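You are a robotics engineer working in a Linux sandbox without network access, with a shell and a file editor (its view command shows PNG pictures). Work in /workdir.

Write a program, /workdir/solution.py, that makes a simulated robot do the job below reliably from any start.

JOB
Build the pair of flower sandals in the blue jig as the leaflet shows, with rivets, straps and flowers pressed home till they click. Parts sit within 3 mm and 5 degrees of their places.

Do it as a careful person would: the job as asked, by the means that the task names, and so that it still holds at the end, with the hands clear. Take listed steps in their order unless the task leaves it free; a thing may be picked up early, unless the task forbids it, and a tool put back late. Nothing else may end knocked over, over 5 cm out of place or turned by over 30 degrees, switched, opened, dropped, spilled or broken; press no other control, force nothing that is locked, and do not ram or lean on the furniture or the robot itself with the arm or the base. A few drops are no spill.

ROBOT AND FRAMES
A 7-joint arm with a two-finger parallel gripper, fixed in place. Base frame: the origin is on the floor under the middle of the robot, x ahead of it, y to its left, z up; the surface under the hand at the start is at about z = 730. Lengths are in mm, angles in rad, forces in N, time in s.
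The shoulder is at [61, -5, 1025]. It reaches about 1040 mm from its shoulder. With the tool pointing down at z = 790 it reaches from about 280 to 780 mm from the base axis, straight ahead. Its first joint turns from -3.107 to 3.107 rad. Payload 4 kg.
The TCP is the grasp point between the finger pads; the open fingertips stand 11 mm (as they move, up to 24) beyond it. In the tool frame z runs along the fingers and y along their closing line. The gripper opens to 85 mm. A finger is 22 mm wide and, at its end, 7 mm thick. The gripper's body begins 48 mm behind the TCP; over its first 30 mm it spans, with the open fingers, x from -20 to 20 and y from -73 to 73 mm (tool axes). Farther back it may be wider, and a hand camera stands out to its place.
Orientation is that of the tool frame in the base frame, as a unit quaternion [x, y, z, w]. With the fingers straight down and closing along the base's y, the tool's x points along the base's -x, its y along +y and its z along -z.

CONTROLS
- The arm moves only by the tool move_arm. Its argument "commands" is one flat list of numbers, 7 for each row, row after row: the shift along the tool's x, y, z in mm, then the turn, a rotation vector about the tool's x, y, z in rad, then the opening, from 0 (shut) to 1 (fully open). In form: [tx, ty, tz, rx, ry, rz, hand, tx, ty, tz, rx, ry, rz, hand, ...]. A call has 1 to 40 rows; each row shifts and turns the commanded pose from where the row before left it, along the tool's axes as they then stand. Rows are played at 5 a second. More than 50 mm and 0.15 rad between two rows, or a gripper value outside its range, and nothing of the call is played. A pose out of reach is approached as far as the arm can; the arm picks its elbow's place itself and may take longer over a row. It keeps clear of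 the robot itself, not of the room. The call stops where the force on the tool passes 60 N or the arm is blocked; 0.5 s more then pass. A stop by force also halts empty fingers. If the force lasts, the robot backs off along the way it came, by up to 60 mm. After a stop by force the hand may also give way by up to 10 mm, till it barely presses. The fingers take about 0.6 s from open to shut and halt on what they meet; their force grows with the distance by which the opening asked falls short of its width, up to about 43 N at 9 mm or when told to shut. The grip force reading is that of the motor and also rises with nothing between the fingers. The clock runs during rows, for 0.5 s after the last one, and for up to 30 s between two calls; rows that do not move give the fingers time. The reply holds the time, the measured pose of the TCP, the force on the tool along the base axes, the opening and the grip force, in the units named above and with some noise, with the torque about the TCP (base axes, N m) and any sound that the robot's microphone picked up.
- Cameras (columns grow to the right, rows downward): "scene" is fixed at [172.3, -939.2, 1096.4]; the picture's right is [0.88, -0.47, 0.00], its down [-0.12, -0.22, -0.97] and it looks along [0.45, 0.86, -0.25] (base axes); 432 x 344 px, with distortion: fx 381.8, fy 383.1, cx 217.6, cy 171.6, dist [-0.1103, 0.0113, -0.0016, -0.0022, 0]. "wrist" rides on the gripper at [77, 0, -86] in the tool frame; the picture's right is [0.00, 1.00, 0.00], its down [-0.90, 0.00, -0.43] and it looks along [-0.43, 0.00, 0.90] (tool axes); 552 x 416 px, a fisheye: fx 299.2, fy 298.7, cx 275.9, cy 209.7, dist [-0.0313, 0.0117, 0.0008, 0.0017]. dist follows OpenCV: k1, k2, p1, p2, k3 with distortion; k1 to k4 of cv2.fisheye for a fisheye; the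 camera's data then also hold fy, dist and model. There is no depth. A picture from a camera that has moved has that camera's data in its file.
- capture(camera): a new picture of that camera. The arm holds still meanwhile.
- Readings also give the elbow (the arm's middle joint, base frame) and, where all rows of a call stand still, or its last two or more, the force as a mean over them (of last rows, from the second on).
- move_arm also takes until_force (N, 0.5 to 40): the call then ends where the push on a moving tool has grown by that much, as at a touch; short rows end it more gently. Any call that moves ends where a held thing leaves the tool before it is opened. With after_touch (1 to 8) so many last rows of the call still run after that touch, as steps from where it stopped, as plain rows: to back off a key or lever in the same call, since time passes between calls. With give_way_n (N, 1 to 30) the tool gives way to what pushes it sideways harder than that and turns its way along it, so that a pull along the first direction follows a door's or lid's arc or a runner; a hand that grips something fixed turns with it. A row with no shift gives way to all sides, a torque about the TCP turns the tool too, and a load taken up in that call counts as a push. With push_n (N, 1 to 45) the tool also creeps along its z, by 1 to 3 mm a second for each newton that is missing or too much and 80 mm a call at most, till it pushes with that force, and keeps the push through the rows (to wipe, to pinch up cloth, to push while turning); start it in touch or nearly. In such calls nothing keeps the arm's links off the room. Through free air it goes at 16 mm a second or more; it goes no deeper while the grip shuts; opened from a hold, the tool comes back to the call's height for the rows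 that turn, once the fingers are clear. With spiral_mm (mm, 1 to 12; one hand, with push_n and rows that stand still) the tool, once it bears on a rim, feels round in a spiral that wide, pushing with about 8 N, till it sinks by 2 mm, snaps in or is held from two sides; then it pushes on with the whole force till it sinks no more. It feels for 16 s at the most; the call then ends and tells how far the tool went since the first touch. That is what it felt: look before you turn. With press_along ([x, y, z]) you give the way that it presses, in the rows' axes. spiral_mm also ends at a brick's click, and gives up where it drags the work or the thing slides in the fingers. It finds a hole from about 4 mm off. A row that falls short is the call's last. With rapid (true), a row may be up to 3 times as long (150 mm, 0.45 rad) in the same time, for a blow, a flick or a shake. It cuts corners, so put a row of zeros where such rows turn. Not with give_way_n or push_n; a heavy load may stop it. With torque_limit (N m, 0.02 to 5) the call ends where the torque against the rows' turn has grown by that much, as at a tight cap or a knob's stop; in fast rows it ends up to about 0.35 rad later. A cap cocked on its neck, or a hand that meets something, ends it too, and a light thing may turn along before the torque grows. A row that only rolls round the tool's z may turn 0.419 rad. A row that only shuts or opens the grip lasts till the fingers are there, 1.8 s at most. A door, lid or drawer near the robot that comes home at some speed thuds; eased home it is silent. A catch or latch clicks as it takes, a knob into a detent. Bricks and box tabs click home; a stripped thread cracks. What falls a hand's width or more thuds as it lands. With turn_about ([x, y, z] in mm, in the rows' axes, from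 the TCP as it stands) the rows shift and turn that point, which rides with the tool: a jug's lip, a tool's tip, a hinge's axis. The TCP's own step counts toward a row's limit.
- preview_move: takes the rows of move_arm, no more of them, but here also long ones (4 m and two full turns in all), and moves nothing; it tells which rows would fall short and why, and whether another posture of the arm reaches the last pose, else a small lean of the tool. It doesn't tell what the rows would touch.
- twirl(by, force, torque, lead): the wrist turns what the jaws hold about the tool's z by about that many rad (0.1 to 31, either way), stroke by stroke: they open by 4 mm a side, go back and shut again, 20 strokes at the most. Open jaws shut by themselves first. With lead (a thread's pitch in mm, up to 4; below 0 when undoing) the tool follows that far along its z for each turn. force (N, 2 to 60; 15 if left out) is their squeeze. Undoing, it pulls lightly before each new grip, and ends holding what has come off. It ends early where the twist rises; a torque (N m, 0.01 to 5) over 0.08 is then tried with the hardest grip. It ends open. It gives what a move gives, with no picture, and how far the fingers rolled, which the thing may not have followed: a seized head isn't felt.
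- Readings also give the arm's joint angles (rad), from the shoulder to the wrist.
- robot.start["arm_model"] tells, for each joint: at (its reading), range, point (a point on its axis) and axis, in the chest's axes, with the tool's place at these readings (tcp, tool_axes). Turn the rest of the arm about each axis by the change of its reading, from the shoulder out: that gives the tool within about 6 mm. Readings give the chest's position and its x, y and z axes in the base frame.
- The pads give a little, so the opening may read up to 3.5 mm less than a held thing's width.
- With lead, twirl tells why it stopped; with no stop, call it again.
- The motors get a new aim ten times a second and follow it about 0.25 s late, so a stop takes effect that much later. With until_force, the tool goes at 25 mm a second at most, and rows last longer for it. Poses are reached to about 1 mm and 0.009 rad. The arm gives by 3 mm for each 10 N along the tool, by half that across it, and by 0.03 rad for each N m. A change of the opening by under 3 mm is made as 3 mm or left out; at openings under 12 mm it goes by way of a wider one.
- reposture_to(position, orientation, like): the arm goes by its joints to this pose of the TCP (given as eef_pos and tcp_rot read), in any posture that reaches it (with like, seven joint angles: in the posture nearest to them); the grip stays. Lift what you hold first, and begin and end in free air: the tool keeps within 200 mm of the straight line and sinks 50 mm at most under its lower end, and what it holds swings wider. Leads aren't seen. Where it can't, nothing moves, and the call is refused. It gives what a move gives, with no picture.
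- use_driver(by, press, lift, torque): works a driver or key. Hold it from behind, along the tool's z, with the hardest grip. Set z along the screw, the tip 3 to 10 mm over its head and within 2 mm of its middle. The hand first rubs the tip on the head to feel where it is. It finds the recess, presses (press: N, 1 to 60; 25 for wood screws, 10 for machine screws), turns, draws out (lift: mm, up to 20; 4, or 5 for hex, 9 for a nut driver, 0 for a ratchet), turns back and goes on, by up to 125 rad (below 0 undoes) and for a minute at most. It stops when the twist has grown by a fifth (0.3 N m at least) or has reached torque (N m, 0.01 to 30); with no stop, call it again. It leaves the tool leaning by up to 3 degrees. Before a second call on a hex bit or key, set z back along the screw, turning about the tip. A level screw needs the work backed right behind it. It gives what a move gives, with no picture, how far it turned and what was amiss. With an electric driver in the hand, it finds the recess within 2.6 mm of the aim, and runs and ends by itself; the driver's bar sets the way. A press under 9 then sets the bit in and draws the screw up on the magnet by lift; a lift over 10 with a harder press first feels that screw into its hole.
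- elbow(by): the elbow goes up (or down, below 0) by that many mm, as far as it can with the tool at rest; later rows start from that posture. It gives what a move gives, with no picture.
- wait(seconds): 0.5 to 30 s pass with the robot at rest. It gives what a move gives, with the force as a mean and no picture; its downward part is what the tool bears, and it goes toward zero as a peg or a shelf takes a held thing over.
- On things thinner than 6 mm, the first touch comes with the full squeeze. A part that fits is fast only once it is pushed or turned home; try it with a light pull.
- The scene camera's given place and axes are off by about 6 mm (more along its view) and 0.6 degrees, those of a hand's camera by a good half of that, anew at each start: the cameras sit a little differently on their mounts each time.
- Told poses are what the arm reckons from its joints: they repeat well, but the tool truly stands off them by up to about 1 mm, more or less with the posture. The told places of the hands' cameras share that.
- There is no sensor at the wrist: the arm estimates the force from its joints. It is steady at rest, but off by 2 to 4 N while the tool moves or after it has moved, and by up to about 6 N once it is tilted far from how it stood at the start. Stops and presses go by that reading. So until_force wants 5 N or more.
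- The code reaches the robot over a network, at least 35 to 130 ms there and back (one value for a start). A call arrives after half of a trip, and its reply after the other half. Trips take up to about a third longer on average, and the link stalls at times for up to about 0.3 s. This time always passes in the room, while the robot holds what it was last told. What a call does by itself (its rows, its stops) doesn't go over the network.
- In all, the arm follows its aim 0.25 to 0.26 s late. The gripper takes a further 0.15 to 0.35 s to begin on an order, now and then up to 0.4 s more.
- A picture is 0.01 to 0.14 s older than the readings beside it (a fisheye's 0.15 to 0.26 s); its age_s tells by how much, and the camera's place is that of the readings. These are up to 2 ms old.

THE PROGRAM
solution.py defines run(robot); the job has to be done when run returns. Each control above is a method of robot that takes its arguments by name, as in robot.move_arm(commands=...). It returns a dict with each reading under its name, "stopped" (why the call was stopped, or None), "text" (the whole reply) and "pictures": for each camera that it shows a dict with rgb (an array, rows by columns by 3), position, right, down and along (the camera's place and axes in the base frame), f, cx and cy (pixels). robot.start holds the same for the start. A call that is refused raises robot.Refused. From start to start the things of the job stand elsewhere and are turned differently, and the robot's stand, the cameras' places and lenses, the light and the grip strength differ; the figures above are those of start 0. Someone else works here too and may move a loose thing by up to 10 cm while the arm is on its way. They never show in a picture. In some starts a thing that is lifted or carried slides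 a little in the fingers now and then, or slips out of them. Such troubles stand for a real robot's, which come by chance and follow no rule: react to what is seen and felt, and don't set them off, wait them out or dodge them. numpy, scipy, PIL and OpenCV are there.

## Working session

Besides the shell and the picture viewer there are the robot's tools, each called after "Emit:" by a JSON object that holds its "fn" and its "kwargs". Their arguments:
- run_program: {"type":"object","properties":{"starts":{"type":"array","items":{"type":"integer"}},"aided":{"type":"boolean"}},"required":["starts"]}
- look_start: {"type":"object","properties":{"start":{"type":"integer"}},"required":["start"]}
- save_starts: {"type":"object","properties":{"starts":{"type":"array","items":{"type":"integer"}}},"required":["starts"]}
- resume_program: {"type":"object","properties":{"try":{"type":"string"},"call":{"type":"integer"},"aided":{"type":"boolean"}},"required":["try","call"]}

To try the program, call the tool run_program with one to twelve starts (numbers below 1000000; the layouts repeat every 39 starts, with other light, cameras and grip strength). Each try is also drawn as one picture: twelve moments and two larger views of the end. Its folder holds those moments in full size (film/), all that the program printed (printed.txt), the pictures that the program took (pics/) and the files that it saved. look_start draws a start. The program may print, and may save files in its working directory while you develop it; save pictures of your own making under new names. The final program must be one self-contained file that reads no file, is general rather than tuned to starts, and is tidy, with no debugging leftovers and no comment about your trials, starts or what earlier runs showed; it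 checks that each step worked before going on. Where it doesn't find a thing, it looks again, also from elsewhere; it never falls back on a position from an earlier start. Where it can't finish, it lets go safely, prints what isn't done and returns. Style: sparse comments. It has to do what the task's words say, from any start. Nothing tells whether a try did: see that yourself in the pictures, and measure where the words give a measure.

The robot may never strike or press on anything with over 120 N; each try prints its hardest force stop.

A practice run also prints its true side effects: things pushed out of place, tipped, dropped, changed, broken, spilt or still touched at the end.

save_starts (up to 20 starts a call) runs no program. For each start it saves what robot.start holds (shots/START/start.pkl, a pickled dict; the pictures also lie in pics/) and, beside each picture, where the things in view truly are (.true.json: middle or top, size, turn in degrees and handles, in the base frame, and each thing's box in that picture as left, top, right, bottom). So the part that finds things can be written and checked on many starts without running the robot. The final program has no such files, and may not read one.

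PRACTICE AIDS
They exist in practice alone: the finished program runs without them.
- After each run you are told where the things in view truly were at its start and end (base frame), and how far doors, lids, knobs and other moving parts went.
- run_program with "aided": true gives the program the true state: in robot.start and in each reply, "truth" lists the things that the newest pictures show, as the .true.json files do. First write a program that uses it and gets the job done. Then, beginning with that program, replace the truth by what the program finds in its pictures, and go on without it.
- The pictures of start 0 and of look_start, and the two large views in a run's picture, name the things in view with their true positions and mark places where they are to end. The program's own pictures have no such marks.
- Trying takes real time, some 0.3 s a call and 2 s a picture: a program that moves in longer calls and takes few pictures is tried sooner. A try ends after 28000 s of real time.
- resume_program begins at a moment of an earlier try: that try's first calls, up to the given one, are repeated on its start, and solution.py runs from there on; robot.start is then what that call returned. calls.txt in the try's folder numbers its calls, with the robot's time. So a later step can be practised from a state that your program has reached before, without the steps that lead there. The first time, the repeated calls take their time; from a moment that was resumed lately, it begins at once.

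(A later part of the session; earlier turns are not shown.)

```bash
cd /workdir && cat src/i_plan.py; cat dbg.py lim.py sv.py dev.py
```

```text
# ---------------------------------------------------------------- grasps and regrasps

WIDE_GAP, TIGHT_GAP = 8.0, 4.0


class Grasps:
    """The ways to hold a part: tool poses in its frame, with their widths and how poor each is."""

    def __init__(self, key):
        kind, points = KINDS[key[0]], MESHES[key].surface[::len(MESHES[key].surface) // 1500 + 1]
        spins = range(0, 360, 30) if kind.turns in (0, 6) else (0,)
        rows = []
        for (x, half, low, high), lean in itertools.product(kind.patches, range(-180, 180, 10 if kind.clicks and len(spins) == 1 else 15)):
            patch = box_points((x - half, x + half), (0, 0), (low, high), 9)[::-1]
            span = min(high - low, 14)
            for yaw, slide in itertools.product((0, 180), (0, -4, 4, -8, 8)):
                base = shift(x, 0, (low + high) / 2) @ turn(EY, lean) @ hand_pose((slide, 0, 0), yaw)
                on_pad, around = apply(inv(base), patch), apply(inv(base), points)
                for depth in np.arange(on_pad[:, 2].min() + 2.5, on_pad[:, 2].max() + 3, span / 6):
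                    covered = np.mean((np.abs(on_pad[:, 0]) < 10.5) & (on_pad[:, 2] < depth) & (on_pad[:, 2] > depth - 36))
                    between = around[(np.abs(around[:, 0]) < 11) & (around[:, 2] < depth) & (around[:, 2] > depth - 38), 1]
                    if covered * (high - low) < 2.4 or len(between) < 10:
                        continue
                    width = kind.width or np.ptp(between) + 0.4
                    offset = shift(0, 0 if kind.width else (between.max() + between.min()) / 2, depth - fingertip(width))
                    if width < 66 and not self.fouls(apply(inv(offset), around), width):
                        poor = 2.5 * max(0, 1 - covered * (high - low) / span) ** 2 + (slide / 10) ** 2 + 0.4 * (x != kind.patches[0][0])
                        rows += [(turn(EZ, spin) @ base @ offset, width, poor) for spin in spins]
        self.poses, self.widths, self.poor = (np.array(c) for c in zip(*rows))

    @staticmethod
    def fouls(P, width):
        x, y, z = np.abs(P[:, 0]), np.abs(P[:, 1]), P[:, 2]
        return np.any((z < -68) | ((z < -42) & (x < -13 - 0.9 * z)) | ((z < fingertip(width) - 40) & (x < 21) & (y > width / 2 - 7)))


grasps_of = functools.cache(Grasps)


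@dataclasses.dataclass
class Move:
    """One pick and put. The target is the part's pose at the end: in the jig if final, else on the board."""
    grasp: np.ndarray
    width: float
    gap: float
    target: np.ndarray
    final: bool = False
    rough: bool = False


def spans(Q, cells, shape):
    """The least and greatest y of the points between the pads, for each place of the fingertips on a 2 mm grid."""
    ends = []
    for sign in (-1, 1):
        most = np.full(shape, -999.0)
        np.maximum.at(most, tuple(cells.T), sign * Q[:, 1])
        ends.append(sign * np.maximum.accumulate(ndimage.maximum_filter1d(most, 11, axis=0), axis=1))
    return ends


def pinches(Q):
    """Where the pads can close on the points Q, given in the tool's axes: rows of x, y, depth, width and cost."""
    origin = Q[:, [0, 2]].min(0) - (16, 4)
    cells = ((Q[:, [0, 2]] - origin) / 2).astype(int)
    shape = cells.max(0) + (8, 3)
    x, depth = np.meshgrid(*(o + 2 * np.arange(n) + d for o, n, d in zip(origin, shape, (1, 2))), indexing='ij')
    whole, left, right = (spans(Q[m], cells[m], shape) for m in (slice(None), Q[:, 1] < 0, Q[:, 1] >= 0))
    rows = []
    for (low, high), allowed, extra in ((whole, True, 0), *((wall, right[0] - left[1] > 25, 0.5) for wall in (left, right))):
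        width = high - low
        change = ndimage.maximum_filter(width, (5, 3)) - ndimage.minimum_filter(width, (5, 3))
        good = allowed & (width > 2.5) & (width < 72) & (change < 6) & (depth < origin[1] + 40)
        cost = extra + change / 4 + np.maximum(width - 38, 0) / 15 + (x / 20) ** 2 + np.maximum(0, 3 - (depth - origin[1] - 4) / 7)
        rows.append(np.stack([x, (low + high) / 2, depth, width, cost], -1)[good])
    return np.vstack(rows)


class Planner:
    REGRASP = 4.0

    def __init__(self, kin, table, part, shunned=()):
        self.kin, self.part, self.room, self.shunned = kin, part, Room(table, part), shunned
        self.grasps = grasps_of(part.key)
        self.poor = self.grasps.poor.copy()
        for G in shunned:
            self.poor += 3 * (np.abs(self.grasps.poses[:, :3, :3] - G[:3, :3]).max((1, 2)) < 0.1) * (
                np.linalg.norm(self.grasps.poses[:, :3, 3] - G[:3, 3], axis=1) < 10)

    def effort(self, T, among, steepest=68, lift=30):
        """What each grasp costs with the part at T (infinite where it can't be had), and the gap that it leaves."""
        cost, gaps = np.full(len(self.poor), np.inf), np.full(len(self.poor), TIGHT_GAP)
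        index = np.flatnonzero(among)
        tools = T @ self.grasps.poses[index]
        pitch, roll = np.degrees(np.arccos(np.clip(-tools[:, 2, 2], -1, 1))), np.abs(tools[:, 2, 1])
        keep = (pitch < steepest) & (roll < 0.36)
        index, tools, extra = index[keep], tools[keep], ((pitch / 50) ** 3 + 8 * roll ** 2)[keep]
        if len(index):
            extra += np.maximum(self.kin.postures(tools)[1], self.kin.postures(shift(z=lift) @ tools)[1])
            keep = np.isfinite(extra)
            index, tools, extra = index[keep], tools[keep], extra[keep]
        for k in range(0, len(index), 300):
            i, t, e = index[k:k + 300], tools[k:k + 300], extra[k:k + 300]
            fits = self.room.hand(t, self.grasps.widths[i], TIGHT_GAP) > 0.7
            i, t, e = i[fits], t[fits], e[fits]
            roomy = self.room.hand(t, self.grasps.widths[i], WIDE_GAP + 1) > 0.7
            cost[i], gaps[i] = e + 0.8 * ~roomy, np.where(roomy, WIDE_GAP, TIGHT_GAP)
        return cost, gaps

    def into_jig(self, goal, among):
        """The cost of each grasp at the goal, and which of the goal's look-alike poses it takes."""
        kind = self.part.kind
        poses = [goal @ turn(EZ, a) for a in np.linspace(0, 360, kind.turns or 12, endpoint=False)]
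        costs = []
        for T in poses:
            tools = T @ self.grasps.poses
            facing = tools[:, :3, 0] @ goal[:3, 0]
            cost = self.effort(shift(z=kind.short) @ T, among & ((facing > 0.4) | (len(poses) < 3)), 33)[0]
            costs.append(cost + 12 * (1 + tools[:, 2, 2]) + 0.7 * (1 - facing))
        return np.min(costs, 0), [poses[k] for k in np.argmin(costs, 0)]

    def stages(self, count):
        mesh, table = self.part.mesh, self.room.table
        for xy in self.room.spots(mesh.radius, (self.part.centre + table.origin) / 2, self.kin.shoulder, count):
            for rest, yaw in itertools.product(self.part.kind.rests, range(0, 360, 30)):
                T = shift(*xy, table.board) @ turn(EZ, yaw) @ grounded(mesh, turn(EY, -rest))
                if self.room.part(mesh, T) > -0.5:
                    yield T

    def plan(self, goal, direct=True):
        """The first move of the cheapest way to the goal, or None."""
        everything = np.ones(len(self.poor), bool)
        here, gaps = self.effort(self.part.pose, everything)
        here += self.poor
        if not np.isfinite(here).any():
            return None
        last, goals = self.into_jig(goal, everything)
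        k = np.argmin(here + last)
        best, move = (here + last)[k] if direct else np.inf, Move(self.grasps.poses[k], self.grasps.widths[k], gaps[k], goals[k], True)
        for count in (2, 6):
            if best < self.REGRASP + 1 or (count > 2 and np.isfinite(best)):
                break
            stages = list(self.stages(count))
            if not stages:
                break
            there = np.array([self.effort(T, everything)[0] for T in stages])
            onward = last
            for _ in range(3):
                value = np.min(there + self.poor + onward, 1) + self.REGRASP
                onward = np.minimum(last, np.min(there + value[:, None], 0))
            total = here + there + value[:, None]
            s, k = np.unravel_index(total.argmin(), total.shape)
            if total[s, k] < best:
                best, move = total[s, k], Move(self.grasps.poses[k], self.grasps.widths[k], gaps[k], stages[s], False)
        return move if np.isfinite(best) else None



    def holds(self):
        """Ways to take the part however it lies, the best for each way of the hand: (cost, grasp, width)."""
        part = self.part
        P = apply(part.pose, part.mesh.surface[::len(part.mesh.surface) // 4000 + 1])
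        found = []
        for yaw, pitch in itertools.product(range(0, 360, 10), (-30, -15, -6, 0, 6, 15, 25, 35, 45, 58)):
            base = hand_pose(part.centre, yaw, pitch)
            Q = apply(inv(base), P)
            rows = pinches(Q)
            rows = rows[np.argsort(rows[:, 4])[:400]]
            if not len(rows):
                continue
            tools = np.array([base @ shift(x, y, depth - fingertip(width)) for x, y, depth, width, _ in rows])
            cost = rows[:, 4] + (pitch / 45) ** 2 + np.maximum(self.kin.postures(tools)[1], self.kin.postures(shift(z=30) @ tools)[1])
            index = np.flatnonzero(np.isfinite(cost))
            index = index[self.room.hand(tools[index], rows[index, 3], TIGHT_GAP) > 0.7]
            for k in sorted(index, key=cost.__getitem__)[:1]:
                G = inv(part.pose) @ tools[k]
                if not Grasps.fouls(apply(inv(tools[k]), P), max(rows[k, 3], 40)):
                    found.append((cost[k] + 2 * sum(apart(G, S)[1] < 25 for S in self.shunned), G, rows[k, 3]))
        return sorted(found, key=lambda hold: hold[0])[:30]

    def set_aside(self, holds):
        """The cheapest move onto the bare board with one of the holds, which leaves the part as level as may be."""
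        part, table = self.part, self.room.table
        w, targets, costs = part.to_rest(), [], []
        for xy in self.room.spots(part.mesh.radius, (part.centre + table.origin) / 2, self.kin.shoulder, 3):
            for share, yaw in itertools.product((1, 0.8, 0.6, 0.4, 0), range(0, 360, 30)):
                targets.append(shift(*xy, table.board) @ grounded(part.mesh, turn(EZ, yaw) @ part.turned(share * w)))
                costs.append(((1 - share) * np.linalg.norm(w) / 0.5) ** 2 - min(self.room.part(part.mesh, targets[-1]), 0))
        best, move = np.inf, None
        for cost, G, width in holds if targets else []:
            tools = np.array(targets) @ G
            drop = np.maximum(0, 0.7 - self.room.hand(tools, width, TIGHT_GAP))
            tools[:, 2, 3] += drop
            total = cost + np.array(costs) + drop / 4 + 3 * (1 + tools[:, 2, 2]) + self.kin.postures(tools)[1]
            k = total.argmin()
            if total[k] < best:
                best, move = total[k], Move(G, width, TIGHT_GAP, shift(z=drop[k]) @ targets[k], rough=True)
        self.cost = best
        return move

    def ease(self, P):
        """How handy a place is for a part made of the points P."""
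        table = self.room.table
        reach = np.linalg.norm(P[:, :2].mean(0) - self.kin.shoulder[:2])
        return (min(self.free[table.cell(P)].min(), 20) / 8 + table.even_under(P)
                - max(0, reach - 600) / 40 - max(0, 380 - reach) / 30)

    def free(self):
        """The distance to the nearest thing that stands on the bench."""
        return cv2.distanceTransform((self.room.heights - self.room.table.ground < 1).astype(np.uint8), cv2.DIST_L2, 5)

    def drag(self):
        """A pose of the shut fingertips on the part and a way to draw it to a handier place, or None."""
        part, table = self.part, self.room.table
        P = apply(part.pose, part.mesh.surface[::len(part.mesh.surface) // 600 + 1])
        sunk, near = np.min(P[:, 2] - table.ground[table.cell(P)]), self.free[table.cell(P)].min()
        ways = []
        for way in map(bearing, range(0, 360, 15)):
            if np.min(P[:, 2] - table.ground[table.cell(P + 8 * way)]) > sunk - 2.5:
                for length in range(10, 150, 10):
                    there = P + length * way
                    if self.free[table.cell(there)].min() < min(near, 5) or there[:, 0].mean() < table.origin[0] + BOARD[0] + 30:
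                        break
                    ways.append((self.ease(there) - self.ease(P) - length / 150, length * way))
        top = apply(part.pose, part.mesh.V)
        points = (apply(part.pose, [(x, 0, LAYER) for x in (-54, -20, 0, 20, 56)]) if part.key[1]
                  else [top[top[:, 2] > top[:, 2].max() - 1].mean(0)])
        tools, costs = map(np.array, zip(*[
            (hand_pose(p, yaw, pitch) @ shift(x, 0, -fingertip(0)), (pitch / 30) ** 2 + abs(x) / 10 + np.linalg.norm(p - part.centre) / 60)
            for p in points for yaw in range(0, 360, 10) for pitch in (-30, -15, -6, 0, 6, 15, 25, 35, 45, 55)
            for x in ((-8, 0, 8) if abs(pitch) < 10 else [11 * np.sign(pitch)])]))
        costs += self.kin.postures(shift(z=15) @ tools)[1]
        for gain, way in sorted(ways, key=lambda w: -w[0])[:40]:
            total = costs + self.kin.postures(shift(*way) @ tools)[1]
            for share in np.linspace(0, 1, 9):
                index = np.flatnonzero(np.isfinite(total))
                total[index[self.room.hand(shift(*share * way) @ tools[index], 0, 0) < 2]] = np.inf
            if gain > 0.2 and np.isfinite(total.min()):
                return tools[total.argmin()], way
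        return None
import pickle as _pk, time as _time, os as _os
np.set_printoptions(precision=1, suppress=True, linewidth=200)
_LOG = []; _T0 = _time.time(); _S = {'arm': None, 'pic': 0, 'calls': 0}
def note(*a):
    arm = _S['arm']; t = arm.reading.get('time', 0) if arm else 0
    with open('log.txt', 'a') as f: print('%4.0f c%d' % (t, _S['calls']), *a, file=f)
def ps(T): return '%s y%.1f t%.1f' % (T[:3, 3], heading(T[:3, 0]), tilt(T))
def hs(T): return '%s yaw %.0f pitch %.0f' % (T[:3, 3], heading(T[:3, 0]), np.degrees(np.arcsin(T[2, 0])))
def ds(A, B):
    d = gap(A, B); return '%s %s' % (d[:3], np.degrees(d[3:]))
class _Robot:
    def __init__(s, r): s._r = r
    def __getattr__(s, n):
        v = getattr(s._r, n)
        if n in ('start', 'Refused') or not callable(v): return v
        def call(**k):
            out = v(**k); _S['calls'] += 1
            extra = [l for l in out['text'].split('\n') if l.split(':')[0] not in ('time', 'eef_pos', 'tcp_rot', 'force', 'moment', 'gripper_width', 'gripper_force', 'joint angles', 'elbow', 'chest position', 'chest axes', 'mean force', 'taken') and not l.startswith('joints allow') and 'as much as was asked' not in l and l.strip()]
            if extra or n not in ('move_arm', 'capture'): note('      !', n, [e[:170] for e in extra])
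            return out
        return call
def _wrap(cls, name, after=None, before=None):
    f = getattr(cls, name) if cls else globals()[name]
    def g(*a, **k):
        b = before(*a, **k) if before else None
        r = f(*a, **k)
        if after: after(r, b, *a, **k)
        return r
    if cls: setattr(cls, name, g)
    else: globals()[name] = g
def _looked(v, b, arm):
    _S['pic'] += 1; v.n = _S['pic']
    cv2.imwrite('v%03d.jpg' % v.n, np.clip(v.rgb[..., ::-1], 0, 255).astype(np.uint8), [1, 96])
    _pk.dump(('view', v.n, v.tool, v.opening, v.focal, v.centre, v.dist, arm.lens.mount, arm.lens.error), open('events.pkl', 'ab'))
def ev(tag, key, T, views, score): _pk.dump(('fit', tag, key, T, [v.n for v in views], score), open('events.pkl', 'ab'))
def state(job): _pk.dump(('state', _S['calls'], job.table.origin, job.table.jig, [(p.key, p.pose) for p in job.table.loose], [(p.key, p.pose) for p in job.table.fitted], {k: job.table.fitted.index(p) for k, p in job.built.items() if p in job.table.fitted}, job.arm.lens.mount, job.arm.lens.error), open('events.pkl', 'ab'))
_wrap(Arm, 'look', _looked)
_wrap(Job, 'find_work', lambda r, b, j: note('jig', ps(j.table.jig), 'lens', j.arm.lens.error[:3, 3]))
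_wrap(Job, 'feel_jig', lambda r, b, j: note('felt', r))
_wrap(Job, 'refind_jig', lambda r, b, j: note('REFIND jig', ps(j.table.jig)))
def _stock(r, b, table, views, low, high, wanted=None):
    note('stock v%d' % views[0].n, wanted, 'gone', [(p.key, p.centre.round()) for p in b if p not in table.loose], 'new', ['%s %s t%.0f %.2f' % (p.key, p.centre.round(), tilt(p.pose), p.score) for p in table.loose if p not in b], 'missing', [k for k in MESHES if table.missing(k)])
    for p in table.loose:
        if p not in b: ev('stock', p.key, p.pose, best_views(views, p.centre), p.score)
_wrap(None, 'take_stock', _stock, lambda table, *a, **k: list(table.loose))
def _refit(r, b, table, part, views):
    note('  refit v%d' % views[-1].n, part.key, ('%.2f %s moved %s' % (r.score, ps(r.pose), ds(part.pose, r.pose))) if r else 'NOT SEEN'); ev('refit', part.key, (r or part).pose, views, r.score if r else 0)
_wrap(None, 'refit', _refit)
_wrap(Job, 'do', None, lambda j, s: (note('== STEP', s, 'q', j.arm.joints, 'wall %.0f' % (_time.time() - _T0)), state(j)))
_wrap(Job, 'pick', lambda r, b, *a: r or note('  REPLAN'), lambda j, p, m, pl: note(' pick', p.key, 'final' if m.final else 'rough' if m.rough else 'stage', hs(p.pose @ m.grasp), 'w%.0f g%.0f' % (m.width, m.gap), '->', hs(m.target @ m.grasp)))
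_wrap(Job, 'drag', None, lambda j, p, t, w: note(' DRAG', p.key, hs(t), w))
_wrap(Job, 'put_back', None, lambda j: note(' PUT BACK'))
_wrap(Pilot, 'take', lambda r, b, a, p, m: note('  grip %.1f of %.1f f%.0f' % (a.opening, m.width, a.reading['gripper_force']), 'off', ds(inv(m.grasp), a.held.pose)))
_wrap(Pilot, 'lower', lambda r, b, a, T, step=5, force=6: note('  lower f%d left %.1f %s F%s xy%s w%.1f' % (force, r, 'STOP' if a.reading['stopped'] else '', a.force, (a.tool - T)[:2, 3], a.opening)))
_wrap(Arm, 'settle', lambda r, b, a, T, *k: note('  settle', ds(T, a.tool)))
_Fit = Fit; _FITS = []
class Fit(_Fit):
    def __init__(s, mesh, T, views, *a, **k):
        super().__init__(mesh, T, views, *a, **k); s.mesh, s.start = mesh, T; _FITS.append(s); del _FITS[:-12]
def _held(r, b, j, v):
    p = j.arm.held; note('  held v%d' % v.n, r, ['%.2f' % f.score for f in _FITS], 'share %.2f' % _FITS[0].share, ds(b, p.pose), 'loose', ds(b, max(_FITS[1:], key=lambda f: f.score).pose)); ev('held', p.key, v.tool @ p.pose, [v], max(f.score for f in _FITS))
_wrap(Job, 'measure_held', _held, lambda j, v: (_FITS.clear(), j.arm.held.pose)[1])
def _work(r, b, j, v, s):
    note('  work v%d' % v.n, *['%.2f/%.2f %s' % (f.score, f.share, ds(f.start, f.pose)) for f in _FITS]); ev('jig', None, _FITS[0].pose, [v], _FITS[0].score)
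    if len(_FITS) > 1: ev('below', j.built[s.below, s.side].key, _FITS[1].pose, [v], _FITS[1].score)
    _S['v'] = v
_wrap(Job, 'measure_work', _work, lambda *a: _FITS.clear())
_wrap(Job, 'is_seated', lambda r, b, j, s, p, seat, slack: (note('  seated', r, '%.2f/%.2f' % (_FITS[-1].score, _FITS[-1].share), ds(shift(z=-1) @ _FITS[-1].start, _FITS[-1].pose)), ev('seated', p.key, _FITS[-1].pose, [_S['v']], _FITS[-1].score)))
_wrap(Job, 'press', lambda r, b, j, p, spot, f: note('  press', f, 'height %.1f' % r, 'snapped', j.arm.snapped))
_N = {'trouble': []}
def _tr(s, what, place): note(' TROUBLE', what, np.array(place).round()); _N['trouble'].append(what.replace('the ', ''))
_wrap(Trouble, '__init__', None, _tr)
_run = run
def run(robot):
    r = _Robot(robot); init = Job.__init__
    def mine(j, robot): init(j, robot); _S['arm'] = j.arm; _S['job'] = j
    Job.__init__ = mine
    try: (globals().get('custom') or _run)(r)
    except Exception:
        import traceback; note(traceback.format_exc()); print(traceback.format_exc()[-400:])
    j = _S['job']
    try: state(j); j.arm.asked = 85; j.arm.view(j.table.jig[:3, 3] + (0, 0, 20), 200, 0, 25)
    except Exception: pass
    print('fitted', len(j.table.fitted), 't %.0f wall %.0f' % (j.arm.reading['time'], _time.time() - _T0), _N['trouble'])
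_li = Lens.__init__
def _lens(s, start):
    if 'wrist' in (start.get('pictures') or {}): return _li(s, start)
    s.mount, s.error = np.eye(4), np.eye(4)
Lens.__init__ = _lens
_tries = [0]
def _limit(j, step, shunned):
    _tries[0] += 1
    if _tries[0] > _N.get('most', 99) + 1.5 * len(j.table.fitted) or len(shunned) > _N.get('each', 99): raise GiveUp('dev limit')
_wrap(Job, 'try_step', None, _limit)
_N.update(most=10, each=4)
# python3 sv.py size ncols run:n[,n..][:half] ...   overlays of the logged fits
from dev import *
ims=[]; size=int(sys.argv[1])
COL={'held':(255,0,0),'jig':(0,255,0),'below':(0,0,255),'seated':(255,0,255),'refit':(255,0,0),'stock':(255,0,0)}
for a in sys.argv[3:]:
    run,ns,*half=a.split(':'); run=run.replace('_','_start')+'/'; run=run[:-1]; E=pickle_events=None
    d=glob.glob(f'/workdir/runs/{run}')[0]; E=[]; f=open(d+'/events.pkl','rb')
    try:
        while 1: E.append(pickle.load(f))
    except EOFError: pass
    for n in map(int,ns.split(',')):
        v=ev_view(run,n,None,E); F=[e for e in E if e[0]=='fit' and n in e[4]]; F=[e for e in F if e[1] not in ('jig','below')]+[e for e in F if e[1] in ('jig','below')]
        pts=[(outline(v,MESHES[e[2]] if e[2] else JIG,e[3])[::1+(e[1] in ('jig','below'))],COL[e[1]]) for e in F if not os.environ.get('BARE')]
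        if F: m=MESHES[F[0][2]] if F[0][2] else JIG; ctr=apply(F[0][3],m.centre); h=m.radius*1.15+10
        else: ctr=apply(v.camera,(0,0,200)); h=130
        ims.append(crop(v,ctr,float(half[0]) if half else h,size,pts,f'{run[4:]} v{n} '+(f'{F[0][1]} {F[0][5]:.2f}' if F else '')))
grid(ims,int(sys.argv[2]),'/tmp/m.png')
import glob,pickle,sys,os,json,time
def srcs(upto='z'):
    return [f for f in sorted(glob.glob('/workdir/src/*.py')) if os.path.basename(f)[0]<=upto]
for f in srcs(os.environ.get('UPTO','z')): exec(compile(open(f).read(),f,'exec'))
def start_of(s): return pickle.load(open(f'/workdir/shots/{s}/start.pkl','rb'))
def pkl_view(f,lens,opening=85.3):
    d=pickle.load(open(f,'rb')); return View(d['pictures']['wrist'],lens,d.get('opening',opening))
def grid(ims,nc,out):
    ims=list(ims)
    while len(ims)%nc: ims.append(ims[0]*0)
    cv2.imwrite(out,np.vstack([np.hstack(ims[i:i+nc]) for i in range(0,len(ims),nc)]))
def crop(v,ctr,half,n=380,pts=(),text=''):
    c=v.project(np.array(ctr,float)); D=np.linalg.norm(ctr-v.camera[:3,3]); h=half/D*v.focal[0]; k=n/2/h
    M=np.array([[-k,0,n/2+k*c[0]],[0,-k,n/2+k*c[1]]])
    im=cv2.warpAffine(np.clip(v.rgb,0,255).astype(np.uint8)[...,::-1],M,(n,n),flags=cv2.INTER_CUBIC)
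    for uv,col in pts:
        for q in np.asarray(uv).reshape(-1,2)@M[:,:2].T+M[:,2]:
            if np.abs(q).max()<3000: cv2.circle(im,(int(q[0]*16),int(q[1]*16)),16,col,-1,cv2.LINE_AA,4)
    cv2.putText(im,text,(4,16),0,.5,(0,255,255),1)
    return im
def outline(v,mesh,T):
    i,_,_=mesh.edges_from(apply(inv(T),v.camera[:3,3])); uv=v.project(apply(T,mesh.P[i])); return uv[v.shows(uv)]
np.set_printoptions(precision=2,suppress=True,linewidth=170)

RUNS={s:f'/workdir/runs/{"010" if s<5 else "011"}_start{s}' for s in [0,2,3,4]+list(range(5,17))}
def load_run(s):
    L=Lens(pickle.load(open(RUNS[s]+'/start.pkl','rb'))); D=[pickle.load(open(f'{RUNS[s]}/v{n}.pkl','rb')) for n in range(1,14)]
    truth={}
    for d in D:
        for t in d['truth']: truth[t['name'],tuple(t['centre'])]=t
    return L,[View(d['pictures']['wrist'],L,d['opening']) for d in D],list(truth.values())
def load_cal(s):
    L,V,truth=load_run(s); L.error,J=pickle.load(open('/workdir/cal.pkl','rb'))[s]
    for v in V: v.free=v._free_of_hand()
    return L,V,truth,J
def tname(k): return {'rivet':'sole rivet','cushion':'heel cushion','flower':'flower button'}.get(k[0]) or {1:'left ',-1:'right ',0:''}[k[1]]+k[0]

class _L: pass
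def events(run):
    out=[]; f=open(sorted(glob.glob(f'/workdir/runs/{run}*/events.pkl'),key=len)[0],'rb')
    try:
        while 1: out.append(pickle.load(f))
    except EOFError: return out
def ev_view(run,n,lens=None,E=None):
    e=[e for e in (E or events(run)) if e[0]=='view' and e[1]==n][0]; v=View.__new__(View)
    _,v.n,v.tool,v.opening,v.focal,v.centre,v.dist,m,err=e
    if lens is None:
        lens=_L(); lens.mount=m; st=[x for x in (E or events(run)) if x[0]=='state']; lens.error=st[-1][8] if st and not np.any(err[:3,3]) else err
    v.lens=lens; v.rgb=cv2.imread(sorted(glob.glob(f'/workdir/runs/{run}*/v{n:03d}.jpg'),key=len)[0])[...,::-1].astype(np.float32).copy(); v.size=np.array(v.rgb.shape[1::-1]); v.free=v._free_of_hand(); return v
```

```bash
cd /workdir && cut -c1-210 runs/014_start3/log.txt | sed -n 1,135p
```

```text
  34 c20   lower f6 left 11.8 STOP F[-1.1  2.3 -0.2] xy[0.7 0. ] w0.0
  35 c21 felt 752.8000959605602
  35 c21 jig [669.8  55.4 752.8] y-0.1 t0.0 lens [-2.6  1.6  6.3]
  62 c45 stock v7 None gone [] new ["('footbed', 1) [466. 418. 742.] t1 0.89", "('footbed', -1) [ 598. -398.  741.] t12 0.82", "('midsole', -1) [ 685. -215.  742.] t1 0.87", "('midsole', 1) [685. 325. 742.] t2 
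  62 c45 == STEP left outsole q [ 0.1  0.6  0.4  1.5 -0.3  0.9  0.2] wall 75
  62 c45  pick ('outsole', 1) final [669.8 226.5 761.1] yaw -0 pitch 0 w48 g8 -> [654.7 103.8 775.6] yaw -0 pitch 0
  80 c51   refit v16 ('outsole', 1) 0.86 [682.1 225.5 739.3] y-0.0 t0.1 moved [0.3 0.6 1. ] [-0.   0.2  0.1]
  83 c53   lower f6 left -0.9  F[-0.8  1.3  1. ] xy[0.1 0.1] w64.3
  85 c54   grip 36.8 of 48.5 f13 off [-0.2  0.2  0.8] [ 0.1 -0.3  0.3]
  89 c58   held v17 True ['0.71', '0.71'] share 0.97 [1.9 0.1 1.7] [-0.2 -1.   3.2] loose [1.9 0.1 1.7] [-0.2 -1.   3.2]
  89 c58   work v17 0.79/0.71 [0.4 0.5 0.3] [-0.1 -0.   0.1]
  95 c65   settle [-0.3 -0.5  0.2] [-0.1 -0.4 -0. ]
  96 c66   lower f6 left -0.1  F[-0.6  1.7 -1.1] xy[ 0.3 -0.1] w37.1
  99 c70   work v18 0.81/0.87 [-0.3  0.   0.2] [-0.1 -0.1 -0. ]
  99 c70   seated True 0.74/1.00 [-0.1 -0.1  1.1] [-0.3  1.5  1.1]
  99 c70 == STEP right outsole q [ 0.3  0.9  0.3  1.2 -0.3  1.   0.1] wall 117
  99 c70  pick ('outsole', -1) final [ 669.9 -116.6  760.5] yaw -0 pitch -0 w49 g8 -> [654.6   7.5 775.7] yaw -0 pitch 0
 106 c76   refit v20 ('outsole', -1) 0.82 [ 681.9 -114.6  739.4] y-0.1 t0.0 moved [0.  0.2 1.7] [-0.8 -0.  -0.1]
 109 c78   lower f6 left -0.5  F[-0.4  0.2 -0.8] xy[ 0.9 -0.2] w64.3
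 110 c79   grip 38.4 of 48.9 f13 off [-1.5 -0.2  1.7] [-0.1 -0.5  0.1]
 116 c83   held v21 True ['0.49', '0.60', '0.60', '0.45', '0.60', '0.60', '0.60'] share 0.92 [1.  0.  5.3] [ 0.  -4.5 -3.5] loose [1.  0.  5.3] [ 0.  -4.5 -3.5]
 116 c83   work v21 0.72/0.64 [ 0.5 -0.5 -0.4] [-0.2 -0.1 -0.1]
 120 c88   settle [ 0.1  0.1 -0.1] [-0.2 -0.2  0. ]
 121 c89   lower f6 left 0.5  F[ 0.1  1.7 -1.1] xy[ 0.3 -0.2] w37.8
 125 c93   work v22 0.70/0.80 [-0.2  0.1 -0.3] [-0.2 -0.1 -0. ]
 125 c93   seated False 0.76/1.00 [ 0.1 -0.   2.5] [-0.   0.6 -1.5]
 126 c95   work v23 0.71/0.80 [ 0.1  0.  -0.2] [-0.2 -0.1  0. ]
 126 c95   seated True 0.77/1.00 [ 0.1 -0.   2.4] [ 0.   0.6 -1.5]
 132 c100   settle [ 0.2 -0.2  0.3] [-0.2 -0.2  0.2]
 134 c101   lower f12 left 18.1 STOP F[-2.1  2.2  1.2] xy[ 0.2 -0.4] w0.0
 135 c102   press 12 height -0.9 snapped False
 137 c105   work v24 0.73/0.76 [ 0.2  0.1 -0.1] [-0.3 -0.1 -0. ]
 137 c105   seated True 0.77/1.00 [-0.1  0.3  0.8] [0.  1.  0.7]
 137 c105 == STEP left midsole q [ 0.2  0.9  0.3  1.2 -0.3  1.1  0.1] wall 171
 137 c105  pick ('midsole', 1) final [669.8 327.2 760.7] yaw -0 pitch 0 w49 g8 -> [655.3 103.7 783.4] yaw 1 pitch 0
 145 c111   refit v26 ('midsole', 1) 0.84 [681.8 325.3 738.5] y0.0 t0.0 moved [-0.   0.4  0.5] [1.5 0.  0.1]
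 148 c113   lower f6 left -0.3  F[-1.   1.6  0.1] xy[0.7 0.4] w65.3
 150 c114   grip 42.9 of 49.0 f18 off [-1.6  0.3  1.2] [-0.1 -0.1 -0.2]
 154 c118   held v27 True ['0.48', '0.55', '0.55', '0.47', '0.64', '0.64', '0.49'] share 0.94 [-1.7 -0.2  7.3] [ 2.9 -6.4  2.9] loose [-1.7 -0.2  7.3] [ 2.9 -6.4  2.9]
 154 c118   work v27 0.76/0.62 [-0.5  0.3  0.5] [ 0.  -0.   0.1] 0.33/0.12 [-0.2  0.3  0. ] [-0.  -0.   0.1]
 156 c120   settle [-0.  -0.2 -0.3] [ 0.   0.2 -0.1]
 159 c121   lower f6 left 7.5 STOP F[-2.1  1.5  0.3] xy[-0.5  0.1] w48.6
 161 c122   lower f11 left 5.1 STOP F[-2.5  1.2  1.9] xy[0.5 0.4] w48.6
 164 c126   work v28 0.67/0.72 [0.1 0.3 0. ] [-0.  -0.1 -0.1] 0.32/0.18 [ 0.3  0.3 -0.1] [-0.   0.  -0.1]
 164 c126   seated False 0.68/0.93 [-0.4  0.5  8.1] [-1.9 -4.   2. ]
 165 c128   work v29 0.67/0.73 [0.  0.  0.1] [-0.1 -0.1 -0. ] 0.32/0.18 [ 0.2  0.2 -0.1] [-0.  -0.  -0.1]
 165 c128   seated False 0.69/0.93 [-0.5  0.5  8.1] [-2.1 -3.9  1.9]
 165 c128  TROUBLE the part is not on its seat [670. 103. 765.]
 176 c139 stock v30 ('midsole', 1) gone [] new ["('midsole', 1) [670. 107. 769.] t4 0.50"] missing []
 176 c139  pick ('midsole', 1) final [638.  106.5 784.9] yaw 5 pitch 1 w48 g8 -> [638.9 103.  781.1] yaw 1 pitch 0
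 182 c145   refit v34 ('midsole', 1) 0.67 [667.4 104.3 772.9] y2.7 t13.2 moved [ 1.1 -2.6  7.9] [-7.6 -6.2 -2.3]
 182 c145   REPLAN
 182 c145  pick ('midsole', 1) final [692.  108.8 793.5] yaw 3 pitch 7 w61 g8 -> [693.9 103.  778.8] yaw 1 pitch 0
 187 c151   refit v36 ('midsole', 1) 0.57 [666.5 104.7 773.6] y2.4 t7.5 moved [-0.9  0.4  0.7] [7.2 0.6 0.5]
 190 c153   lower f6 left -1.2  F[-0.2  2.4  0. ] xy[ 0.8 -0. ] w77.1
 192 c154   grip 60.5 of 61.1 f34 off [-0.3 -0.1 -0.3] [ 0.4  0.6 -0.2]
 196 c158   held v37 True ['0.60', '0.66', '0.67', '0.48', '0.67', '0.62', '0.49'] share 0.98 [-3.2  0.7  2.5] [-1.  -1.4 -0.7] loose [-3.2  0.7  2.5] [-1.  -1.4 -0.7]
 196 c158   work v37 0.68/0.58 [ 0.5 -0.5  0.3] [ 0.1 -0.1  0.1] 0.39/0.34 [ 0.   0.2 -0. ] [-0.  -0.   0.1]
 199 c162   settle [-0.  -0.2  0.1] [-0.2  0.3 -0.1]
 201 c163   lower f6 left 16.9 STOP F[-3.6  2.4  0.5] xy[-1.4  0.5] w61.1
 203 c164   lower f11 left 11.7 STOP F[-1.7  1.2 -0.9] xy[1.6 0.5] w61.1
 206 c168   work v38 0.67/0.74 [0.  0.2 0.1] [ 0.  -0.1 -0.2] 0.49/0.26 [-1.  -0.6  0.2] [-0.  -0.  -0.7]
 206 c168   seated True 0.61/0.87 [ 0.4  0.2 -0.7] [-1.  -0.2 -1.3]
 206 c168 == STEP right midsole q [ 0.3  1.   0.3  1.  -0.2  1.2 -0. ] wall 279
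 206 c168  pick ('midsole', -1) final [ 669.9 -216.4  760.8] yaw -0 pitch -0 w49 g8 -> [655.2   7.8 783.8] yaw -1 pitch 0
 214 c174   refit v40 ('midsole', -1) 0.79 [ 681.8 -214.2  738.7] y-0.1 t0.0 moved [0.1 0.7 0.8] [ 0.7 -0.4 -0. ]
 217 c176   lower f6 left -0.9  F[-0.2  3.8 -0.2] xy[ 0.1 -0.2] w64.3
 218 c177   grip 41.9 of 48.6 f15 off [-0.3 -0.5 -0.3] [ 0.   0.2 -0.2]
 223 c181   held v41 True ['0.51', '0.53', '0.66', '0.53', '0.66', '0.67', '0.67'] share 0.95 [-0.  -0.2  6. ] [-5.1 -4.4 -3. ] loose [-0.  -0.2  6. ] [-5.1 -4.4 -3. ]
 223 c181   work v41 0.69/0.52 [ 0.1 -0.3 -0.5] [-0.2 -0.   0. ] 0.56/0.13 [ 0.1 -0.2 -0. ] [ 0.   0.  -0.1]
 228 c186   settle [ 0.2 -0.2  0. ] [ 0.1 -0.1 -0.1]
 231 c187   lower f6 left 7.7 STOP F[-0.8  0.9  0.7] xy[-0.3  0.3] w47.7
 232 c188   lower f11 left 2.0  F[-2.6  2.9  6.2] xy[0.3 0.6] w47.7
 235 c192   work v42 0.67/0.63 [-0.2 -0.   0.1] [-0.1 -0.1  0.1] 0.78/0.25 [ 0.8 -0.3  0.1] [ 0.   0.  -0.4]
 235 c192   seated True 0.71/0.94 [ 0.9  0.4 -0.6] [ 1.9 -1.6 -0.6]
 235 c192 == STEP left footbed q [ 0.1  0.8  0.2  1.4 -0.3  0.9  0.2] wall 332
 235 c192  pick ('footbed', 1) final [466.4 433.2 760.5] yaw -85 pitch -0 w49 g8 -> [655.6 104.2 791.5] yaw -0 pitch 0
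 243 c198   refit v44 ('footbed', 1) 0.91 [465.8 421.2 738.8] y-85.0 t0.0 moved [0.3 0.1 1.1] [-0.  -0.6  0.1]
 246 c200   lower f6 left -0.4  F[ 0.1  0.6 -0.5] xy[-0.  -0.5] w64.6
 248 c201   grip 48.6 of 49.0 f24 off [-0.5 -0.2 -0.1] [-0.  -0.  -0.1]
 253 c205   held v45 True ['0.74', '0.75'] share 1.00 [2.9 0.2 1.7] [-0.5 -2.6  2.6] loose [2.9 0.2 1.7] [-0.5 -2.6  2.6]
 253 c205   work v45 0.83/0.44 [-0.1  0.5  0.5] [ 0.1 -0.   0. ] 0.00/0.00 [0. 0. 0.] [0. 0. 0.]
 255 c207   settle [ 0.2 -0.2  0.2] [-0.1  0.3 -0.2]
 257 c208   lower f6 left 0.4  F[-1.   1.1 -0.4] xy[-0.3 -0. ] w48.0
 260 c212   work v46 0.78/0.55 [-0.2  0.   0.1] [ 0.  -0.2 -0. ] 0.00/0.00 [0. 0. 0.] [0. 0. 0.]
 260 c212   seated True 0.78/0.98 [-0.5  0.3  0. ] [-0.2 -0.2 -0.1]
 260 c212 == STEP right footbed q [ 0.3  0.9  0.2  1.3 -0.2  1.   0. ] wall 364
 260 c212  pick ('footbed', -1) final [ 575.2 -396.5  758.8] yaw 167 pitch 3 w61 g8 -> [694.7   9.5 789.5] yaw -2 pitch 0
 271 c218   refit v48 ('footbed', -1) 0.84 [ 601.3 -398.4  736.9] y167.2 t13.3 moved [-0.2 -0.7 -0.5] [ 1.  -0.1 -0.2]
 274 c220   lower f6 left 0.3  F[-1.   1.4  0.8] xy[-0.2  0.7] w77.1
 276 c221   grip 61.1 of 61.1 f25 off [-0.4 -0.5  0.4] [-0.2 -0.1 -0.2]
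 284 c225   held v49 True ['0.74', '0.75'] share 1.00 [-1.7 -0.9  0.9] [ 0.1 -0.1  2.7] loose [-1.7 -0.9  0.9] [ 0.1 -0.1  2.7]
 284 c225   work v49 0.60/0.47 [ 1.2 -0.3 -0. ] [-0.1  0.1 -0.1] 0.47/0.37 [-0.4  0.   0. ] [0.  0.  0.2]
 290 c231   settle [-0.1  0.5  0.1] [ 0.2 -0.  -0.3]
 292 c232   lower f6 left 4.2 STOP F[-1.2  0.5  0.4] xy[-0.2  0.3] w60.8
 293 c233   lower f11 left 2.6  F[-3.7  0.6  5.1] xy[ 0.6 -0.2] w60.8
 297 c237   work v50 0.62/0.56 [-0.5 -0.  -0.2] [-0.   0.2  0.1] 0.66/0.19 [-0.2  0.2 -0. ] [ 0.   0.  -0.1]
 297 c237   seated True 0.76/0.97 [ 0.2 -0.6  0.3] [-0.1  0.1  0.4]
 297 c237 == STEP left cushion q [ 0.1  1.   0.2  1.  -0.2  1.2  0.1] wall 426
 297 c237  pick ('cushion', 0) final [469.6 110.2 768.8] yaw -60 pitch 0 w29 g8 -> [630.7 103.2 798.8] yaw -0 pitch 0
 304 c243   refit v52 ('cushion', 0) 0.80 [470.1 110.6 746.4] y1.0 t0.0 moved [ 0.4  0.5 -0.3] [0.3 0.3 1. ]
 307 c245   lower f6 left -0.7  F[-1.2  0.2 -1. ] xy[-0.2 -0.3] w44.8
 308 c246   grip 28.2 of 29.0 f20 off [-0.2 -0.4 -0.7] [ 0.1 -0.2  0.2]
 313 c250   held v53 True ['0.56', '0.57', '0.57', '0.56', '0.57', '0.57', '0.57'] share 0.95 [-0.   0.2  0.2] [-0.   0.3  0.1] loose [-1.3  0.2  1.9] [-0.1 -1.3  0.2]
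 313 c250   work v53 0.73/0.46 [-0.8  0.2  0.3] [ 0.2 -0.  -0. ] 0.77/0.75 [-0.2  0.1  0. ] [-0.  -0.   0.1]
 314 c251   settle [-0.3  0.1 -0.3] [-0.4 -0.   0.2]
 316 c252   lower f6 left 0.9  F[-0.1  1.   2.8] xy[0.3 0.2] w28.2
 319 c256   work v54 0.72/0.51 [ 0.1 -0.1 -0.1] [ 0.  -0.2  0.1] 0.76/0.95 [0.1 0.2 0.1] [-0.  -0.  -0.2]
 319 c256   seated True 0.69/0.91 [0.8 0.  0. ] [ 0.1 -1.1 -0. ]
 319 c256 == STEP right cushion q [ 0.3  0.8  0.2  1.3 -0.2  1.  -0.1] wall 476
 319 c256  pick ('cushion', 0) final [469.7   0.3 769.2] yaw 30 pitch 0 w29 g8 -> [630.7   9.7 798.9] yaw -1 pitch 0
 326 c262   refit v56 ('cushion', 0) 0.80 [469.6   0.4 746.1] y-1.7 t0.0 moved [-0.2  0.  -1. ] [-0.1  0.2 -1.7]
 329 c264   lower f6 left 0.2  F[-0.4  0.5 -0.5] xy[ 0.3 -0.3] w45.1
 330 c265   grip 27.5 of 29.0 f16 off [-0.1 -0.5  0. ] [ 0.1 -0.1  0.3]
 334 c269   held v57 True ['0.56', '0.58', '0.58', '0.58', '0.58', '0.58', '0.44'] share 0.90 [-0.2  0.2  0. ] [ 0.1 -0.1  0.1] loose [-1.1  0.1  1.3] [ 0.2 -1.5  0.2]
 334 c269   work v57 0.64/0.45 [ 0.  -0.4 -0.3] [-0.2 -0.  -0.2] 0.79/0.73 [0.6 0.1 0.1] [ 0.  -0.   0.1]
 335 c270   settle [-0.2  0.2 -0. ] [-0.   0.1  0.2]
 337 c271   lower f6 left 0.6  F[-2.2  1.2  1.1] xy[-0.   0.2] w27.5
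 340 c275   work v58 0.64/0.50 [ 0.3  0.1 -0.5] [ 0.  -0.2  0. ] 0.73/0.93 [-0.1  0.   0.3] [-0. -0.  0.]
 340 c275   seated True 0.65/0.91 [-0.4  0.5  0.5] [-0.4 -1.2 -0. ]
 340 c275 == STEP left rivet q [ 0.1  0.8  0.2  1.3 -0.2  1.   0.1] wall 511
 340 c275  pick ('rivet', 0) final [548.6  83.6 763.4] yaw 60 pitch 1 w16 g8 -> [630.3 103.3 806. ] yaw -1 pitch 0
 349 c281   refit v60 ('rivet', 0) 0.83 [548.6  84.1 738.7] y-0.5 t0.0 moved [-0.2  0.2  0.8] [-0.6  0.6 -0.5]
 352 c283   lower f6 left -0.2  F[-1.4 -0.3 -0.1] xy[ 0.  -0.3] w32.0
 353 c284   grip 15.7 of 15.9 f24 off [ 0.3 -0.1 -0.2] [-0.1  0.1  0.4]
 358 c288   held v61 True ['0.46', '0.50', '0.53', '0.46', '0.50', '0.50', '0.49'] share 1.00 [-3.4 -0.1  5.2] [  0.1 -27.8   0.1] loose [-3.4 -0.1  5.2] [  0.1 -27.8   0.1]
 358 c288   work v61 0.72/0.47 [-0.1  0.5  0.6] [ 0.2 -0.1  0.1] 0.77/0.82 [-0.2  0.   0.1] [-0.  -0.   0.1]
 361 c291   settle [ 0.4 -0.2 -0.4] [-0.2  0.   0.2]
 363 c292   lower f6 left -0.4  F[-1.   1.9  0.2] xy[ 0.1 -0.7] w15.7
 366 c296   work v62 0.72/0.57 [-0.2  0.1  0.1] [ 0.2  0.3 -0.1] 0.83/0.78 [ 0.1 -0.2  0. ] [ 0.   0.  -0.1]
 366 c296   seated True 0.85/1.00 [ 0.3 -0.2  2.2] [-0.   0.2 -0. ]
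 370 c299   settle [ 0.2 -0.4 -0.5] [-0.2  0.   0. ]
 370 c300       ! move_arm ['heard: snap']
 372 c300   lower f40 left 18.4  F[-11.9   0.   30. ] xy[ 0.6 -0.6] w0.0
 373 c301   press 40 height -0.6 snapped True
```

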